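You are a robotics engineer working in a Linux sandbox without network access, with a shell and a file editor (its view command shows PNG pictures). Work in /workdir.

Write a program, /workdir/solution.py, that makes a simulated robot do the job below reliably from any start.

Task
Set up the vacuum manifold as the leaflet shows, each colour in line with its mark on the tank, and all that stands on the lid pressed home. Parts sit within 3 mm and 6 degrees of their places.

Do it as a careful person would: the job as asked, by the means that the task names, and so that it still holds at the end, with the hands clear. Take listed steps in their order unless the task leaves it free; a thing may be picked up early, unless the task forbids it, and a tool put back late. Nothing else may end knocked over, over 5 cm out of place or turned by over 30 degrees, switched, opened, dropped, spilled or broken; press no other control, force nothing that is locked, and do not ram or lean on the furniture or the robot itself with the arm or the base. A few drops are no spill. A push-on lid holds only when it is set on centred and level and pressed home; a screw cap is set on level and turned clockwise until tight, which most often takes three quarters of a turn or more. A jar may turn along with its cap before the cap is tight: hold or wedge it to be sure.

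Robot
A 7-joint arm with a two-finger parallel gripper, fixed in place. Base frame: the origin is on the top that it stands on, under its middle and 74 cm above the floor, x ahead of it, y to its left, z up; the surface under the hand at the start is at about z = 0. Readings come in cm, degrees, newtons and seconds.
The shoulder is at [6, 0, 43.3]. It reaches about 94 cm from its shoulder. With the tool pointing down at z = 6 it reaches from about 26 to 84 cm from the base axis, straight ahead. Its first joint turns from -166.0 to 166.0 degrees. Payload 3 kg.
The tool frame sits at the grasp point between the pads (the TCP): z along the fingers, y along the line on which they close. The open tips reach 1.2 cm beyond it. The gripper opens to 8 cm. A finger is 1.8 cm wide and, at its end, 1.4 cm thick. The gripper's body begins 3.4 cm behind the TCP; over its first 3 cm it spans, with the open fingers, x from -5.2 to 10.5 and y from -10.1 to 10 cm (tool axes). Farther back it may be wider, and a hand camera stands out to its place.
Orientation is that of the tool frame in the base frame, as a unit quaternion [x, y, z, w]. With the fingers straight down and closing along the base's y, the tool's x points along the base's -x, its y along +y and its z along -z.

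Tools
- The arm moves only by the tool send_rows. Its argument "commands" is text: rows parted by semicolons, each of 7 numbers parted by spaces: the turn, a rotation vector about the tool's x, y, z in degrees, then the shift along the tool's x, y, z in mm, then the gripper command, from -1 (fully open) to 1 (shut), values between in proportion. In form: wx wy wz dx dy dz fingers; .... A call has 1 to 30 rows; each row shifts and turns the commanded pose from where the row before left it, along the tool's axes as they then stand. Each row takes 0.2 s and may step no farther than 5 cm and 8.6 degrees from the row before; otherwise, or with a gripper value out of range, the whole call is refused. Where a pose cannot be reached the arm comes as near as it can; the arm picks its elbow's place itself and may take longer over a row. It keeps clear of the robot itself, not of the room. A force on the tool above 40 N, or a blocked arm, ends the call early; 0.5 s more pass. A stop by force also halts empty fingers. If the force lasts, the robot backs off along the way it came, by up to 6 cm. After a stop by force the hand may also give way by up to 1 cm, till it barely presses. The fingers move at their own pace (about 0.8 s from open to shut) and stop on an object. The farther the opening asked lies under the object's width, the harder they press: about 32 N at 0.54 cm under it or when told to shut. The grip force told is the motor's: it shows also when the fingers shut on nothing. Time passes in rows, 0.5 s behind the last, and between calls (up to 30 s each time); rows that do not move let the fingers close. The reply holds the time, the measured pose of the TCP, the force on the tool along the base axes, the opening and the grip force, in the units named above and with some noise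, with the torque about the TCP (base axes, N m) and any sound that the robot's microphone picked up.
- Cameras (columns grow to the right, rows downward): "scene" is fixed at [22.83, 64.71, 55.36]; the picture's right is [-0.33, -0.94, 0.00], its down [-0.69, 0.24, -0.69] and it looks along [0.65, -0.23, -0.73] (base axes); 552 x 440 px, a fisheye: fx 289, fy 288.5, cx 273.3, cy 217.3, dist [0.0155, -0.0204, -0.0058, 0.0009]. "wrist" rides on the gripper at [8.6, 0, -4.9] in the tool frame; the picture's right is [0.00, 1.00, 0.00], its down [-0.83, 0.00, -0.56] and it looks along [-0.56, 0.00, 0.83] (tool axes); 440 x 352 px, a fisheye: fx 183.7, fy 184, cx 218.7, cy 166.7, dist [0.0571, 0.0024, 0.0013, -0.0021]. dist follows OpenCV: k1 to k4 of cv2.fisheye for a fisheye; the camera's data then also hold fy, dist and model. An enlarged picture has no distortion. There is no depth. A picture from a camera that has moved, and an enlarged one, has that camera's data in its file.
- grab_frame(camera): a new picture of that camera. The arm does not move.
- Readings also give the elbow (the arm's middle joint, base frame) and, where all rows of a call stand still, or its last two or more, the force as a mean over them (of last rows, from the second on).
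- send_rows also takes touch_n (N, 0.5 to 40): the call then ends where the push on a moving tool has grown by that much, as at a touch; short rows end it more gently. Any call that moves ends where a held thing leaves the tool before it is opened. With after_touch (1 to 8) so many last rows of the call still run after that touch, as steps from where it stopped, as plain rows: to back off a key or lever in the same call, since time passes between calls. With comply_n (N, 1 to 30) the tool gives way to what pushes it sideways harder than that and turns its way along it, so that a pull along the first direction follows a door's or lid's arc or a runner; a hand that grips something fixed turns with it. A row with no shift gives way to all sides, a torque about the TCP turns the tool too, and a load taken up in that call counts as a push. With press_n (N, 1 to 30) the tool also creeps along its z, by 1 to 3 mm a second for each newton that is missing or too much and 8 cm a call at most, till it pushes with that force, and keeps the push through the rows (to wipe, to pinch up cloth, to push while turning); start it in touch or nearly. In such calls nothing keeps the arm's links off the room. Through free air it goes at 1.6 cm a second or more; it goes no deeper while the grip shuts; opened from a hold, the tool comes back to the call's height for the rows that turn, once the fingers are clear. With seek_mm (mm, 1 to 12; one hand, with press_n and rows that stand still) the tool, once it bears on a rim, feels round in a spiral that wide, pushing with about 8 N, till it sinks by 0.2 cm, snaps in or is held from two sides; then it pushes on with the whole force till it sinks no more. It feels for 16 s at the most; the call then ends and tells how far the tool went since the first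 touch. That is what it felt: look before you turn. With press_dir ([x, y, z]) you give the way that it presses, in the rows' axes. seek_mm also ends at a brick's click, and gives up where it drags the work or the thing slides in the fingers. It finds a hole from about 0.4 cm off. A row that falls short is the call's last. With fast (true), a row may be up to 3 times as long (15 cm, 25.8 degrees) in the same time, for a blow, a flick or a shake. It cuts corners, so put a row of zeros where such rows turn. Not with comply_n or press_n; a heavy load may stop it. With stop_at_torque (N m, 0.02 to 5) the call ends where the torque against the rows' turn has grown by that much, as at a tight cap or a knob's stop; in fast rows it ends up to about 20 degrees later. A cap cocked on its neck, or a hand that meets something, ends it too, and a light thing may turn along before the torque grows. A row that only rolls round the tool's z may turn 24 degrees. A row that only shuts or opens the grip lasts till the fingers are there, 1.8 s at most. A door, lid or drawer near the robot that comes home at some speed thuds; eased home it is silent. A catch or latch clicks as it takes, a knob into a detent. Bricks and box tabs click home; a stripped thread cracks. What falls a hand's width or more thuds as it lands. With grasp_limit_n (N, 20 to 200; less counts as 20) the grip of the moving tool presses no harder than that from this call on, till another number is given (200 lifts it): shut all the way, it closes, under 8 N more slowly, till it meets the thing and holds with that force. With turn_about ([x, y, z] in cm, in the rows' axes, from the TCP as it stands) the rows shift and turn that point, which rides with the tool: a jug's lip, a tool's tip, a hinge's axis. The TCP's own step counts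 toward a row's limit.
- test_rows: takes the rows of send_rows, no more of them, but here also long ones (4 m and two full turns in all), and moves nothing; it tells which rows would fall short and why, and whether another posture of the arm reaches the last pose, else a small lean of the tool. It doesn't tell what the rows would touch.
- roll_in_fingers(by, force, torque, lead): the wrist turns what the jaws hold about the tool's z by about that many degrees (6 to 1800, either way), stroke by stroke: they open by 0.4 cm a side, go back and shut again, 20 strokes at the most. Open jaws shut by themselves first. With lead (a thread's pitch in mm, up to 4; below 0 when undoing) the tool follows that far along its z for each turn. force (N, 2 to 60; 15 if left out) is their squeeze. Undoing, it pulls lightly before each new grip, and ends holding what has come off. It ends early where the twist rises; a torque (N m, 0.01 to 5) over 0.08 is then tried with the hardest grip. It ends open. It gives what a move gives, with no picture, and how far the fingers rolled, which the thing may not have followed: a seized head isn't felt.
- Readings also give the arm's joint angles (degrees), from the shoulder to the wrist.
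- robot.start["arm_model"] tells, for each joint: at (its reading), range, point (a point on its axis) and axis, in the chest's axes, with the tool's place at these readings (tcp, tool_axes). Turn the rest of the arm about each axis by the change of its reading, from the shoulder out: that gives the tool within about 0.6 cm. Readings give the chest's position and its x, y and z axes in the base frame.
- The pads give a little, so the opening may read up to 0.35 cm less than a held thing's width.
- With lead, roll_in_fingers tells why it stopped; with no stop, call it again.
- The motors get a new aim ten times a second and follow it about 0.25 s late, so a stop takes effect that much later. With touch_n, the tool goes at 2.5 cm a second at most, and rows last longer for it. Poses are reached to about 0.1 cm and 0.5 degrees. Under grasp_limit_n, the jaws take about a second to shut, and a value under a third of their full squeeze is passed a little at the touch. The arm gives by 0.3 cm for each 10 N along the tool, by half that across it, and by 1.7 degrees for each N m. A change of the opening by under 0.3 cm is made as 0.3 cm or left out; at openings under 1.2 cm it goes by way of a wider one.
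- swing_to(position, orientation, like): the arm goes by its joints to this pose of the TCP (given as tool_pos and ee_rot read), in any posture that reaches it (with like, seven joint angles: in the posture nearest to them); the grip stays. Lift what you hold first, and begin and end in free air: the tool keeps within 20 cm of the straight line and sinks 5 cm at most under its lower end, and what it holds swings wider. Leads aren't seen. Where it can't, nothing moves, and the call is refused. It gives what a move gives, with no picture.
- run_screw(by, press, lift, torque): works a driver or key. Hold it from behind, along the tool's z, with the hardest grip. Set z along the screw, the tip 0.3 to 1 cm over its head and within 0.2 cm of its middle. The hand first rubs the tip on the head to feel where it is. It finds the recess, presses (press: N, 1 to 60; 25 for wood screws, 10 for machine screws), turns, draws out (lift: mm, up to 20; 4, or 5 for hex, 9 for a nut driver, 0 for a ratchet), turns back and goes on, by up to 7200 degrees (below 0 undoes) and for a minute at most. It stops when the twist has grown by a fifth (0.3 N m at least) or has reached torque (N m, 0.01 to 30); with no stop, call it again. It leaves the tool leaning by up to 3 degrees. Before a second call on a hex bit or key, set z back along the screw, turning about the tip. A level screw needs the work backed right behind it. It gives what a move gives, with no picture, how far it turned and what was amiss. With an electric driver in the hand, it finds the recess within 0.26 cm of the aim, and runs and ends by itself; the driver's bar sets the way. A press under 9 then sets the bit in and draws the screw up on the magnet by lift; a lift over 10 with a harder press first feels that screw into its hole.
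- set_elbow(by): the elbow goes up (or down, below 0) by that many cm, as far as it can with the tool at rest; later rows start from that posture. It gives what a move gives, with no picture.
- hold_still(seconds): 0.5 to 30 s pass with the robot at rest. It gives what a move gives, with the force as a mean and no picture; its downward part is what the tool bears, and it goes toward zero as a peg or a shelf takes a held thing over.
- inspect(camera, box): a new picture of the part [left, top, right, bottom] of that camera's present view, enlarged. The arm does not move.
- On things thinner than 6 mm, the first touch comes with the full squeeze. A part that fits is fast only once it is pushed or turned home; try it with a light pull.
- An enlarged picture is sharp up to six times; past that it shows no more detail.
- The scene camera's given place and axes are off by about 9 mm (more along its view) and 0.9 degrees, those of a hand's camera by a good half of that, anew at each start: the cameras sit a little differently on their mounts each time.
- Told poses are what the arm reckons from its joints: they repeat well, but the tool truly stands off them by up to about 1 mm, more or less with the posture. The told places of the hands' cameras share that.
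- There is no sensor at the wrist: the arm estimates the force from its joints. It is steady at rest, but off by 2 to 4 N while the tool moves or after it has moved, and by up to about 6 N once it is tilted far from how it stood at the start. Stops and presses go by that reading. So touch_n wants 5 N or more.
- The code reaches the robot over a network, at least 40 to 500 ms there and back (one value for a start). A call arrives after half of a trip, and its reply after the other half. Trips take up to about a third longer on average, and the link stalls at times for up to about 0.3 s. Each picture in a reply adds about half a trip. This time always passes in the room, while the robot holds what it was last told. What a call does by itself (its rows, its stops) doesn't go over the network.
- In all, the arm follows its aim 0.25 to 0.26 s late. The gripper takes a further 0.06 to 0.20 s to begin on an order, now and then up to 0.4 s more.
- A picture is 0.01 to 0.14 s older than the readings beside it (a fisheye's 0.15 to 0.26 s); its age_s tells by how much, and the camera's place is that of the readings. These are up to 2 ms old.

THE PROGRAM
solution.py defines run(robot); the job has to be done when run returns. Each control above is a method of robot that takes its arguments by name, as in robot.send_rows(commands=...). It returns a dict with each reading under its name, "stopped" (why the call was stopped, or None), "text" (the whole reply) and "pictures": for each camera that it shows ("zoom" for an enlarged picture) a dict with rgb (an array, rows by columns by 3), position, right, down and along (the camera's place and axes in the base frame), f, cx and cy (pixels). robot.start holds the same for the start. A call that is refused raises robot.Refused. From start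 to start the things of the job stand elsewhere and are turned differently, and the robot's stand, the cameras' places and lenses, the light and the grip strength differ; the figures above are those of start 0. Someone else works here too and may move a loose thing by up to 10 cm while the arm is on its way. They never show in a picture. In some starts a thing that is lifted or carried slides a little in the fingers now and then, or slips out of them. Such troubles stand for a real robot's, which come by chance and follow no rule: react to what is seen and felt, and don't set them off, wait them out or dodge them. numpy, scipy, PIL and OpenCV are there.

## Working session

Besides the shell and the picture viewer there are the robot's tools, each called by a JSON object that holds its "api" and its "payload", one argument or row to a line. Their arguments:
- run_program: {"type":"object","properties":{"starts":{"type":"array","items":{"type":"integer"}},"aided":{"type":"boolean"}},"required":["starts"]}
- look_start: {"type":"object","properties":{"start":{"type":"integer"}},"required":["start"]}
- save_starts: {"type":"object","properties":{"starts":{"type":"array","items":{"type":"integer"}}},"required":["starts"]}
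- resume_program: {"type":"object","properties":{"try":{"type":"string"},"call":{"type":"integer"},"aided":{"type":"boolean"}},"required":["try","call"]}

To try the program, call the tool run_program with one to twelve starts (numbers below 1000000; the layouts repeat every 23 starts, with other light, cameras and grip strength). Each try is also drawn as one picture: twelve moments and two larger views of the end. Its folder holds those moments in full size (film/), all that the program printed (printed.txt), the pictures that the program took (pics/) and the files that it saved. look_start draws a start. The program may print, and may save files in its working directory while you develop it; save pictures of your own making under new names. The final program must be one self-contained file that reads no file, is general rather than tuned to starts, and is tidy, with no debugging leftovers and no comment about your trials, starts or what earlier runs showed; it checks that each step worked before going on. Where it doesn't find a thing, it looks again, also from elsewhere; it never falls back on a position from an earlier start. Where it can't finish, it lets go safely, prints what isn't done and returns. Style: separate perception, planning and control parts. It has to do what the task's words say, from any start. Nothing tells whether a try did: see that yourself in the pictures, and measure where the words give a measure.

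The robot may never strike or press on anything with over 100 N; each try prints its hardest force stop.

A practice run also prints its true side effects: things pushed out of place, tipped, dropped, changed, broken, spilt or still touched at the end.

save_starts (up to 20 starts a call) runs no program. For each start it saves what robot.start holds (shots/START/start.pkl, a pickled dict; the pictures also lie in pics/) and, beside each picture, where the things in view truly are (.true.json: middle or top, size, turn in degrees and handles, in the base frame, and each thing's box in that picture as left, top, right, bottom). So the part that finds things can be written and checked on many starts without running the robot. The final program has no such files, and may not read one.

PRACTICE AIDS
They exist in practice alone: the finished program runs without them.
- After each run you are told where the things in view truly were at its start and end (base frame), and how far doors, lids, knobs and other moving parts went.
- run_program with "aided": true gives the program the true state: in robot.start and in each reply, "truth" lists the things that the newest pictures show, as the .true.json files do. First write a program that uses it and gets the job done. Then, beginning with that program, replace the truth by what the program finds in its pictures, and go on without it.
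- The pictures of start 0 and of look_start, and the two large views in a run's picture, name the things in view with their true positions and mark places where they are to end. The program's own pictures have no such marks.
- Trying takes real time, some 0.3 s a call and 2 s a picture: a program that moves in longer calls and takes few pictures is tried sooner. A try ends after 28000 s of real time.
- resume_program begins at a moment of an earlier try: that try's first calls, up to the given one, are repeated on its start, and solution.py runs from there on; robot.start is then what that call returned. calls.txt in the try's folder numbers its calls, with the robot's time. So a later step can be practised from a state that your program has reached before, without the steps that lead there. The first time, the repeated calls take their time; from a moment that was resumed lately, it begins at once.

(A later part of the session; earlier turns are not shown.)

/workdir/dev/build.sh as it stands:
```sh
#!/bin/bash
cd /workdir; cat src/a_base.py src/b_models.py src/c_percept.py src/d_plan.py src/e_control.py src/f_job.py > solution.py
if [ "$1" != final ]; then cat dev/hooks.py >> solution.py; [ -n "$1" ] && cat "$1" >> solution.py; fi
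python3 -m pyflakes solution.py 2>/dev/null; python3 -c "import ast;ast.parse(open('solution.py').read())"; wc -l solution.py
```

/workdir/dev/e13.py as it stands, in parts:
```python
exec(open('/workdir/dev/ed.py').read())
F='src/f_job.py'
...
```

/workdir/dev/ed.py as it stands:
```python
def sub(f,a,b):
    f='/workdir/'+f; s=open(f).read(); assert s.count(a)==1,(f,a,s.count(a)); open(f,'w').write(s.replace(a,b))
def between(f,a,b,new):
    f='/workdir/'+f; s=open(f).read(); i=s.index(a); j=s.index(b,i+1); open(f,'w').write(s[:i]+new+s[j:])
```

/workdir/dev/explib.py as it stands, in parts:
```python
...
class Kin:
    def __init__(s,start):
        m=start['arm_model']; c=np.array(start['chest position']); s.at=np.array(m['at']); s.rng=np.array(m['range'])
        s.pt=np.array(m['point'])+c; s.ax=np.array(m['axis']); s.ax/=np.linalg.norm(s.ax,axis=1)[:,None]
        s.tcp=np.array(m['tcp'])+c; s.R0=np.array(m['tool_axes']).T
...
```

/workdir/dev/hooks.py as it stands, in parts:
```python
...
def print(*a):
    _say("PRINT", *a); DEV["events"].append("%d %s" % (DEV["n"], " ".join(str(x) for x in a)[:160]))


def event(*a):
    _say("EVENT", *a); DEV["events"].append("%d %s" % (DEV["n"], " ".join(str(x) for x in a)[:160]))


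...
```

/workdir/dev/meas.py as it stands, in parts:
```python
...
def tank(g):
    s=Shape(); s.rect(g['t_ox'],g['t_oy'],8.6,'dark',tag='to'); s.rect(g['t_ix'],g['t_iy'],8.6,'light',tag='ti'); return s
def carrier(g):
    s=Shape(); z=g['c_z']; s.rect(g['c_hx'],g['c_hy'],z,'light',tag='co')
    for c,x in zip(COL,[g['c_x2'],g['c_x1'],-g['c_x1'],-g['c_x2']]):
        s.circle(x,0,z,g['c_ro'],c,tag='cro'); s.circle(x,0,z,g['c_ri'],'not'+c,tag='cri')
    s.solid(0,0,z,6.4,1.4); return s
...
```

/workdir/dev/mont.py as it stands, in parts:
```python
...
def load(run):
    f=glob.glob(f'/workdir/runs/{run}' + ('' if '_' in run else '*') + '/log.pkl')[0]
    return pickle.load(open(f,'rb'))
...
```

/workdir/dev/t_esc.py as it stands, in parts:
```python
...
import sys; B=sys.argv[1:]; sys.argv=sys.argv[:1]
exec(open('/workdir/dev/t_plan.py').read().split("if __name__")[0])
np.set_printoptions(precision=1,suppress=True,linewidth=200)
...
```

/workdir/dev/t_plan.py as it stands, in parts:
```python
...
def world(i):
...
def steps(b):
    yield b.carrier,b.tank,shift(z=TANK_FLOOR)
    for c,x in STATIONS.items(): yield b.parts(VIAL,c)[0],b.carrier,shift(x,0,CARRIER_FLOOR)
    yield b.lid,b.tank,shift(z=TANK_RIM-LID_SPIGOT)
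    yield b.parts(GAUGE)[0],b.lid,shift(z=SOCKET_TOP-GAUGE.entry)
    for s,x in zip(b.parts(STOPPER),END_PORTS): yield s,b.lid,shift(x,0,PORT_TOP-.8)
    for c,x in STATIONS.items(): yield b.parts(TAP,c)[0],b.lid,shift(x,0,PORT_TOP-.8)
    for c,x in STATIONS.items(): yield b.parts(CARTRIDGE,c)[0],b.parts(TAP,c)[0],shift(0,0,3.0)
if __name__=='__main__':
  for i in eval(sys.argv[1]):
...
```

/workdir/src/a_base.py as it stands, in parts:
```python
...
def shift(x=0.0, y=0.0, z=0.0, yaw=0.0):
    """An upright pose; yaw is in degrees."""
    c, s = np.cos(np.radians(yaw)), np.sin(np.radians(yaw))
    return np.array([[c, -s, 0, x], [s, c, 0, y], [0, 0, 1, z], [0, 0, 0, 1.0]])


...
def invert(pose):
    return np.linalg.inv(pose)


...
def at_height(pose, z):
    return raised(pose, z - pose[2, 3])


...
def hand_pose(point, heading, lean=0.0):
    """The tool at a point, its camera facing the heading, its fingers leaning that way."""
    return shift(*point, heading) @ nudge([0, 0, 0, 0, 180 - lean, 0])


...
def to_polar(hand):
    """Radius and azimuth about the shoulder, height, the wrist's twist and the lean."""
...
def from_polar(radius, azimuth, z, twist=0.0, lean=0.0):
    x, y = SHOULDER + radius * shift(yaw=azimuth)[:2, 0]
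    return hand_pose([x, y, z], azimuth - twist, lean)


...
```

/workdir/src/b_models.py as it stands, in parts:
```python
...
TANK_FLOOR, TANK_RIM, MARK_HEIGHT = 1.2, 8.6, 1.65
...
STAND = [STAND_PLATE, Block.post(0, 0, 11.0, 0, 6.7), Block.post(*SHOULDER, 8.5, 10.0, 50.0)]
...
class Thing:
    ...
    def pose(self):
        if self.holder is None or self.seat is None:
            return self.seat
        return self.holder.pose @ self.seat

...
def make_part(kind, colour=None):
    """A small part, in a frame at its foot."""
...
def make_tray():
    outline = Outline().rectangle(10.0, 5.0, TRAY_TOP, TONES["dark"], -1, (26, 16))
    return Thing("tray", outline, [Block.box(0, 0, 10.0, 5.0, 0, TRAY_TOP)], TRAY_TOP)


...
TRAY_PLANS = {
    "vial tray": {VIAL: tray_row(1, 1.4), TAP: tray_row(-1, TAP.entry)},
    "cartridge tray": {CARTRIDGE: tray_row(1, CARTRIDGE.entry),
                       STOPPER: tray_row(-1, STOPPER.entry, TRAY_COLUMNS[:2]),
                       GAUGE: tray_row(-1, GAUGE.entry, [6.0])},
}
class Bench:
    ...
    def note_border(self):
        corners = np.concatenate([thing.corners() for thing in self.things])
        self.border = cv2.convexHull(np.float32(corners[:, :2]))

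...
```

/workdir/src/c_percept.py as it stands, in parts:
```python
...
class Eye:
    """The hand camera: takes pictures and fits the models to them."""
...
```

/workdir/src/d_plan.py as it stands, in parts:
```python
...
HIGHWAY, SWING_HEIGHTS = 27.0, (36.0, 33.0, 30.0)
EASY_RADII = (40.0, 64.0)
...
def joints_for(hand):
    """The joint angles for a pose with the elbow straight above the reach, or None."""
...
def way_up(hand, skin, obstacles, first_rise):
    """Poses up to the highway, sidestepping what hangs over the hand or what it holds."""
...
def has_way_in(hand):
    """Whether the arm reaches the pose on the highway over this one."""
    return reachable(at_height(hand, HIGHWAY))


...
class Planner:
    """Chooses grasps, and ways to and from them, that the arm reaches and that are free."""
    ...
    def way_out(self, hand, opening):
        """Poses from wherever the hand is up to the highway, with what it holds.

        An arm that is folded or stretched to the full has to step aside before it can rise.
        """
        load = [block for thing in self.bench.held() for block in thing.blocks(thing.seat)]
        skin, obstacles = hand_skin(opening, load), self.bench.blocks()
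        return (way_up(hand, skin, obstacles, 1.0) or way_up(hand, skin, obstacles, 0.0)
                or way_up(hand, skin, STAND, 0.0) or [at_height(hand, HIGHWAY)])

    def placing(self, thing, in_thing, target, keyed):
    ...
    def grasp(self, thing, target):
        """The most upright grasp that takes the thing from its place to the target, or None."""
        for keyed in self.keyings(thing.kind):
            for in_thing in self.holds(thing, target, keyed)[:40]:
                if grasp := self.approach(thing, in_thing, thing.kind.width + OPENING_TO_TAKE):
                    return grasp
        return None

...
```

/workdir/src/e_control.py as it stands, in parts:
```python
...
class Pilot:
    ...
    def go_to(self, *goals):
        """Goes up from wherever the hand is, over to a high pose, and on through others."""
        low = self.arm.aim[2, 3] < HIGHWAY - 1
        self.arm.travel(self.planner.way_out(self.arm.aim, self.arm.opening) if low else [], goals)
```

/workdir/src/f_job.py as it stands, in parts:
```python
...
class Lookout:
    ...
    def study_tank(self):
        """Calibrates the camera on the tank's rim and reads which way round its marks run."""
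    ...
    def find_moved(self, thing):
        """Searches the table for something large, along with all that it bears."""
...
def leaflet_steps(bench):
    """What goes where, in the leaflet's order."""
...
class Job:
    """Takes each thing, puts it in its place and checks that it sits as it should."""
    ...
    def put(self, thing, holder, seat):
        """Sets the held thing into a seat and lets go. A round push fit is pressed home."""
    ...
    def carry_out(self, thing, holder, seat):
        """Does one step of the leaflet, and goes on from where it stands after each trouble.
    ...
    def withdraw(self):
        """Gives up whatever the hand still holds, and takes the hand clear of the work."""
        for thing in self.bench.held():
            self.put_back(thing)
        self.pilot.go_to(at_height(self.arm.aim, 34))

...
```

```bash
cd /workdir; export OMP_NUM_THREADS=1; cat > /tmp/t.py <<'E'
import sys; sys.argv=sys.argv[:1]
exec(open('/workdir/dev/t_plan.py').read().split("if __name__")[0])
np.set_printoptions(precision=1,suppress=True,linewidth=200)
d=pickle.load(open('/workdir/shots/2/start.pkl','rb')); print([j['range'] for j in d['arm_model']['joints']] if 'joints' in d['arm_model'] else d['arm_model'])
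b=world(2); P=Planner(b); S=list(steps(b))
for th,h,seat in S[:5]: th.put(h.pose@seat,h)
th,h,seat=S[5]; g=P.grasp(th,h.pose@seat)
for q in [g.way_in[-1]]+g.way_out: print(to_polar(q),joints_for(q))
print()
for r in (22.9,24.4,25.9,27.4):
  for z in (7.4,9.4,11.4,13.4): print(r,z,[joints_for(from_polar(r,-53.3,z,t,8)) for t in (115.8,123.8,131.8)])
E
python3 /tmp/t.py
```

```text
{'at': [7.3, 3.06, 0.59, 140.92, -0.05, 36.01, 8.0], 'range': [[-164.0, 164.0], [-99.0, 99.0], [-164.0, 164.0], [6.0, 174.0], [-164.0, 164.0], [-33.0, 179.0], [-209.0, 119.0]], 'point': [[6.0, 0.0, 0.0], [6.0, 0.0, 0.0], [7.67, 0.21, 31.56], [15.83, 1.35, 31.12], [44.81, 5.37, 4.91], [44.81, 5.37, 4.91], [53.53, 6.59, -5.79]], 'axis': [[0.0, 0.0, 1.0], [-0.127, 0.9919, 0.0], [0.053, 0.0068, 0.9986], [-0.1373, 0.9905, 0.0006], [0.5824, 0.0812, -0.8089], [-0.1379, 0.9904, 0.0001], [0.0001, 0.0001, -1.0]], 'slides': [False, False, False, False, False, False, False], 'tcp': [53.53, 6.59, -15.79], 'tool_axes': [[-1.0, 0.0013, -0.0001], [0.0013, 1.0, 0.0001], [0.0001, 0.0001, -1.0]]}
[ 23.  -53.7   3.4 131.3   8. ] [ -66.3   36.7    0.   151.4 -119.8    8.2 -121. ]
[ 23.  -53.7   4.2 131.3   8. ] [ -66.8   34.8    0.   152.9 -117.3    8.  -124. ]
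[ 23.  -53.7   6.2 131.3   8. ] [ -67.8   29.9    0.   156.6 -110.4    7.7 -132. ]
[ 23.  -53.7   6.2 123.3   8. ] [ -67.    29.8    0.   156.4 -113.6    8.3 -136. ]
[ 23.  -53.7   8.2 123.3   8. ] [ -68.    24.5    0.   160.3 -105.7    7.9 -145. ]
[ 23.  -53.7  10.2 123.3   8. ] [ -68.7   18.6    0.   164.9  -94.5    7.6 -157. ]
[ 23.  -53.7  12.2 123.3   8. ] [ -68.5   12.     0.   169.6  -81.5    7.6 -170. ]
[ 24.5 -53.7  12.2 123.3   8. ] [ -67.2   12.3    0.   168.4  -75.1    7.8 -175. ]
[ 26.  -53.7  12.2 123.3   8. ] [ -65.6   12.7    0.   167.5  -67.6    7.9 -181. ]
[ 26.  -53.7  14.2 123.3   8. ] [ -62.8    5.9    0.   171.7  -51.     9.2 -195. ]
[ 26.  -53.7  14.2 131.3   8. ] [ -61.9    5.7    0.   172.1  -45.1    9.4 -192. ]
[ 27.5 -53.7  14.2 131.3   8. ] [ -60.2    6.6    0.   170.3  -39.4   10.1 -196. ]
[  27.5  -53.7   14.2 -220.7    8. ] [ -59.3    6.4    0.   170.5  -33.5   10.3 -193. ]
[  27.5  -53.7   16.2 -220.7    8. ] [ -56.4    0.2    0.   172.5  -22.8   14.2 -201. ]
[  27.5  -53.7   16.2 -212.7    8. ] [ -55.8    0.2    0.   172.4  -18.1   14.7 -197. ]
[  29.   -53.7   16.2 -212.7    8. ] [ -55.3    1.7    0.   169.9  -16.6   15.6 -198. ]
[  29.   -53.7   18.2 -212.7    8. ] [ -54.1   -3.8    0.   170.8  -12.6   20.2 -201. ]
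[  29.   -53.7   20.2 -212.7    8. ] [ -53.4   -9.1    0.   171.2  -10.1   25.  -203. ]
[  29.   -53.7   20.2 -204.7    8. ] [ -53.1   -9.     0.   171.    -6.8   25.5 -198. ]
[  29.   -53.7   22.2 -204.7    8. ] [ -52.8  -14.1    0.   171.1   -5.6   30.5 -199. ]
[  29.   -53.7   24.2 -204.7    8. ] [ -52.4  -18.9    0.   170.9   -4.4   35.4 -200. ]
[  29.   -53.7   26.2 -204.7    8. ] [ -52.4  -23.3    0.   170.4   -4.5   40.4 -200. ]
[  29.   -53.7   27.  -204.7    8. ] [ -52.4  -24.9    0.   170.1   -4.5   42.3 -200. ]

22.9 7.4 [array([ -66.6,   26.5,    0. ,  158.6, -112.1,    8.5, -145. ]), array([ -67.3,   26.6,    0. ,  158.8, -108.8,    8. , -141. ]), array([ -68.1,   26.7,    0. ,  159.1, -105.6,    7.4, -137. ])]
22.9 9.4 [array([ -67.6,   21. ,    0. ,  162.6, -103.3,    8.1, -155. ]), array([ -68.2,   20.9,    0. ,  163.2,  -98.9,    7.7, -152. ]), array([ -68.8,   20.9,    0. ,  163.5,  -95.4,    7.2, -148. ])]
22.9 11.4 [array([-26. ,  19.6,   0. , 167. ,  87.3,  -4.8,  56. ]), array([-28.3,  17.8,   0. , 170.7,  69.1,  -4.4,  80. ]), array([ -68.7,   14.5,    0. ,  168.3,  -82.4,    7.2, -161. ])]
22.9 13.4 [array([ -67.6,    7.7,    0. ,  172.2,  -76.5,    8. , -182. ]), None, None]
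24.4 7.4 [array([-39.7,  28.3,   0. , 170.8,  24.4, -15.2, 106. ]), array([ -67.1,   26.6,    0. ,  158. , -102.7,    7.7, -147. ]), array([ -67.7,   26.6,    0. ,  158.3,  -99.3,    7.2, -143. ])]
24.4 9.4 [array([-37.1,  22.5,   0. , 172.3,  32.8, -11.1, 100. ]), array([-37.2,  22. ,   0. , 171.8,  34.6,  -9.2, 106. ]), array([-29.5,  24.2,   0. , 163.5,  80.9,  -3.3,  75. ])]
24.4 11.4 [array([ -67.2,   15. ,    0. ,  166.3,  -85. ,    7.8, -173. ]), array([ -67.2,   14.8,    0. ,  166.8,  -80.1,    7.6, -170. ]), array([ -67.3,   14.7,    0. ,  167.4,  -75. ,    7.2, -167. ])]
24.4 13.4 [array([ -66. ,    8.2,    0. ,  171. ,  -70. ,    8.2, -187. ]), array([ -65.6,    8. ,    0. ,  171.5,  -64.5,    8.2, -184. ]), array([ -64.8,    7.7,    0. ,  172.2,  -57.8,    8. , -182. ])]
25.9 7.4 [array([-39.1,  28. ,   0. , 168.4,  28.9, -12.8, 102. ]), array([-39.1,  27.6,   0. , 167.9,  30.7, -10.9, 108. ]), array([-30.5,  30.1,   0. , 157.1,  89.8,  -3.4,  65. ])]
25.9 9.4 [array([-35.1,  22.9,   0. , 168.8,  43.5,  -8.4,  91. ]), array([-33.7,  23. ,   0. , 167.1,  52.8,  -6. ,  91. ]), array([ -66.9,   21.1,    0. ,  161.9,  -81.7,    7.1, -160. ])]
25.9 11.4 [array([ -66.1,   15.3,    0. ,  165.1,  -79. ,    7.9, -178. ]), array([ -66. ,   15.2,    0. ,  165.7,  -73.8,    7.7, -175. ]), array([ -65.8,   15. ,    0. ,  166.3,  -68.6,    7.5, -172. ])]
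25.9 13.4 [array([ -64.6,    8.9,    0. ,  169.5,  -64.6,    8.6, -191. ]), array([ -63.8,    8.6,    0. ,  170.2,  -57.8,    8.6, -189. ]), array([ -63.1,    8.4,    0. ,  170.6,  -52.1,    8.6, -186. ])]
27.4 7.4 [array([-37.6,  28.2,   0. , 165.4,  37.1, -10.2,  95. ]), array([-37.7,  27.8,   0. , 164.8,  38.9,  -8.3, 101. ]), array([-37.7,  27.5,   0. , 164.1,  41.9,  -6.5, 106. ])]
27.4 9.4 [array([ -65.7,   21.5,    0. ,  159.8,  -84.5,    7.8, -172. ]), array([ -65.7,   21.3,    0. ,  160.4,  -79.5,    7.5, -169. ]), array([ -65.7,   21.2,    0. ,  161. ,  -74.5,    7.2, -166. ])]
27.4 11.4 [array([ -64.9,   15.7,    0. ,  164. ,  -72.9,    8.1, -183. ]), array([ -64.6,   15.6,    0. ,  164.5,  -67.5,    8. , -180. ]), array([ -64.1,   15.3,    0. ,  165.2,  -61. ,    7.7, -178. ])]
27.4 13.4 [array([ -63. ,    9.5,    0. ,  168.2,  -58.1,    8.9, -196. ]), array([ -62.2,    9.3,    0. ,  168.6,  -52.3,    9.1, -193. ]), array([ -61.2,    9. ,    0. ,  169.1,  -45.2,    9.2, -191. ])]
```

```bash
cd /workdir; export OMP_NUM_THREADS=1; python3 - <<'E'
exec(open('/workdir/dev/ed.py').read())
sub('src/d_plan.py','''        return (way_up(hand, skin, obstacles, 1.0) or way_up(hand, skin, obstacles, 0.0)
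                or way_up(hand, skin, STAND, 0.0) or [at_height(hand, HIGHWAY)])
''','''        radius, azimuth = to_polar(hand)[:2]
        aside = 0 if has_way_in(hand) else np.clip(radius, *EASY_RADII) - radius
        return (way_up(hand, skin, obstacles, 1.0) or way_up(hand, skin, obstacles, 0.0)
                or [shift(*aside * shift(yaw=azimuth)[:3, 0]) @ at_height(hand, HIGHWAY)])
''')
E
python3 dev/t_esc.py "[2,10,13]"
cat > dev/x_esc.py <<'E'


_init = Eye.__init__
def _eye(self, robot, arm, bench):
    robot.start = dict(robot.start, pictures=robot.grab_frame(camera="wrist")["pictures"]); _init(self, robot, arm, bench)
Eye.__init__ = _eye

def _run2(self):
    b = self.bench
    b.tank.put(shift(51.2, 25.1, 0, -145) @ shift(-1.05)); b.carrier.holder, b.carrier.seat = b.tank, shift(z=TANK_FLOOR)
    for pose, plan, cols in ((shift(44.1, 42.5, 0, -148) @ shift(-2.5, -2.75), 'vial tray', 'yellow blue red green green red blue yellow'.split()), (shift(19.9, 18.7, 0, -140) @ shift(-7.5, -2.75), 'cartridge tray', 'blue yellow green red'.split() + [None] * 3)):
        t = make_tray(); t.put(pose); b.things.append(t)
        for (kind, seat), c in zip([(k, s) for k, ss in TRAY_PLANS[plan].items() for s in ss], cols):
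            p = make_part(kind, c); p.holder, p.seat = t, seat; b.things.append(p)
    steps = leaflet_steps(b)
    for th, h, seat in steps[1:5]: th.holder, th.seat = h, seat
    b.lid.put(at_height(self.arm.pose @ invert(hand_pose([0, 0, 3.46], -165, -16)), 0)); b.note_border()
    self.arm.fingers = 1.0
    self.pilot.go_to(from_polar(46, 25, 40, 0, -20)); event("ESCAPED", self.arm.joints)
    event("tank", self.lookout.study_tank()); self.lookout.tank_from_above = b.tank.pose
    self.lookout.find_moved(b.lid)
    self.carry_out(*steps[5]); event("DONE lid")
    self.withdraw()
Job.run = _run2
E
dev/build.sh dev/x_esc.py
```

```text
   BAD lid [ 23.  -54.    7.3 122.6   8.6] 1
   BAD lid [ 22.9 -53.7   9.2 123.1   8.2] 1
   BAD lid [ 22.9 -53.7  11.7 123.2   7.8] 1
2 n 59 bad 3 first search failed 9 worst 0.6s
10 n 50 bad 0 first search failed 2 worst 0.1s
13 n 48 bad 0 first search failed 2 worst 0.1s
2302 solution.py
```

{"api": "resume_program", "payload": {
  "try": "049_start332",
  "call": 125,
  "aided": true
}}

```text
start 332: the program ran to its end; ended at 281 s after 34 calls; force stops 0; side effects: none; picture: runs/052_start332/film.png
truly, at the start (base frame, cm): manifold tank middle [51.2, 25.1, 4.3], turned -145.0 degrees; vial carrier middle [72.3, 47.5, 3.2], turned -142.0 degrees; manifold lid middle [28.6, 2.7, 1.9], turned -144.0 degrees; red vial middle [44.1, 42.5, 3.3], turned -148.0 degrees; yellow vial middle [52.6, 47.8, 3.3], turned -148.0 degrees; green vial middle [39.9, 39.8, 3.3], turned -148.0 degrees; blue vial middle [48.3, 45.1, 3.3], turned -148.0 degrees; red tap middle [45.3, 50.0, 2.9], turned -148.0 degrees; red cartridge middle [19.9, 18.7, 4.3], turned -140.0 degrees; yellow tap middle [36.8, 44.7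, 2.9], turned -148.0 degrees; yellow cartridge middle [27.5, 25.1, 4.3], turned -140.0 degrees; green tap middle [49.5, 52.7, 2.9], turned -148.0 degrees; green cartridge middle [23.7, 21.9, 4.3], turned -140.0 degrees; blue tap middle [41.0, 47.4, 2.9], turned -148.0 degrees; blue cartridge middle [31.4, 28.4, 4.3], turned -140.0 degrees; black stopper middle [27.8, 32.6, 2.3], turned -140.0 degrees
truly, at the end (base frame, cm): manifold tank middle [51.2, 25.1, 4.3], turned -145.0 degrees; vial carrier middle [52.2, 25.7, 4.4], turned -145.0 degrees; manifold lid middle [52.1, 25.8, 9.9], turned -145.0 degrees; red tap middle [45.3, 50.0, 2.9], turned -148.0 degrees; red cartridge middle [19.9, 18.7, 4.3], turned -140.0 degrees; yellow tap middle [36.8, 44.7, 2.9], turned -148.0 degrees; yellow cartridge middle [27.5, 25.1, 4.3], turned -140.0 degrees; green tap middle [49.5, 52.7, 2.9], turned -148.0 degrees; green cartridge middle [23.7, 21.9, 4.3], turned -140.0 degrees; blue tap middle [41.0, 47.4, 2.9], turned -148.0 degrees; blue cartridge middle [31.4, 28.4, 4.3], turned -140.0 degrees; black stopper middle [27.8, 32.6, 2.3], turned -140.0 degrees; black stopper middle [24.0, 29.4, 2.3], turned -140.0 degrees; vacuum gauge middle [17.5, 23.9, 2.6], turned -140.0 degrees; leaflet middle [69.1, 11.1, 13.3], turned -142.0 degrees; vial holder middle [44.8, 46.1, 0.9], turned -148.0 degrees
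snaps 0 events 3
```

```bash
cd /workdir; cat runs/052_start332/events.txt; cut -c1-200 runs/052_start332/log.txt | head -50
```

```text
4 ESCAPED [22.9, -1.3, 2.1, 122.1, 0.1, 79.2, -0.5]
10 tank True
32 DONE lid
[3 212] SWING [-7.0, -2.4, 33.9, 145.7, -8.4, 50.7, -23.8] [24.6, -2.2, 2.0, 145.9, -10.0, 50.6, -22.6] [ 0.02 -0.   -0.03] None
[4 214] EVENT ESCAPED [22.9, -1.3, 2.1, 122.1, 0.1, 79.2, -0.5]
[10 226] calibrate True [ 0.11  0.24  0.05  0.71 -0.15  0.24] [52.06 25.67  0.  ] -144.54175588489213
[10 226] EVENT tank True
[13 230]    fit candidates lid sup 0.82 n 219 [-0.12 -0.07 -0.09  0.   -0.    0.07]
[13 230] GRASP lid [  22.5    24.72    3.38 -218.34    8.  ] ways 19 19
[16 242]    fit locate lid sup 0.72 n 181 [-0.05 -0.05 -0.06 -0.    0.   -0.06]
[22 256]    fit locate tank sup 0.92 n 136 [-0.01  0.03  0.04  0.   -0.   -0.03]
[23 256]    fit see_held lid sup 0.45 n 110 [-0.04 -0.02 -0.05 -0.02  0.29 -0.13]
[23 256]    SEE locate_held lid step [-0.03 -0.01  0.02 -0.02  0.29 -0.13] foot [-0.01 -0.01  0.01]
[23 256]    TRUE held lid [-0.05 -0.05 -0.11] yaw 0.5 tilt 0/0.2
[23 256]    TRUE held-after lid [-0.02 -0.03 -0.13] yaw 0.4 tilt 0/0.1
[25 263]    fit locate tank sup 0.80 n 250 [ 0.02  0.03  0.01  0.   -0.    0.05]
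[27 266]    fit see_held lid sup 0.33 n 103 [ 0.06  0.    0.03 -0.04 -0.78  0.34]
[27 266]    SEE locate_held lid step [-0.01 -0.   -0.07 -0.    0.   -0.  ] foot [-0.01 -0.   -0.07]
[27 266]    TRUE held lid [ 0.03 -0.03 -0.07] yaw 0.3 tilt 0/0.1
[27 266]    TRUE held-after lid [ 0.04 -0.03 -0.  ] yaw 0.3 tilt 0/0.1
[27 266]    lower lid home [52.08 25.66 11.25]
[29 275]       ~  ['stopped in row 7: TOUCH'] [52.12, 25.77, 11.26] F [0.1, -1.1, -2.8] op 2.58
[29 275]    LOWERED lid True [0.04 0.11 0.01] [0.1, -1.1, -2.8]
[32 278]    fit stands_right lid sup 0.73 n 189 [-0.07 -0.06 -0.11 -0.3  -0.47 -0.43]
[32 278]    TRUE seated lid [ 0.12 -0.06 -0.02] yaw -0.5 tilt 0/0.0
[32 278] EVENT DONE lid
[34 281] END tank [52.06 25.67  0.  ] -144.5
[34 281] END tray [44.76 46.16  0.  ] -148.0
[34 281] END tray [23.88 25.63  0.  ] -140.0
[34 281] cpu 14 wall 130 snaps 0
```

```bash
cd /workdir; dev/build.sh final; awk 'length>100' solution.py | wc -l; cp -r src src_old12; cp solution.py dev/final_053.py
```

```text
2093 solution.py
0
```

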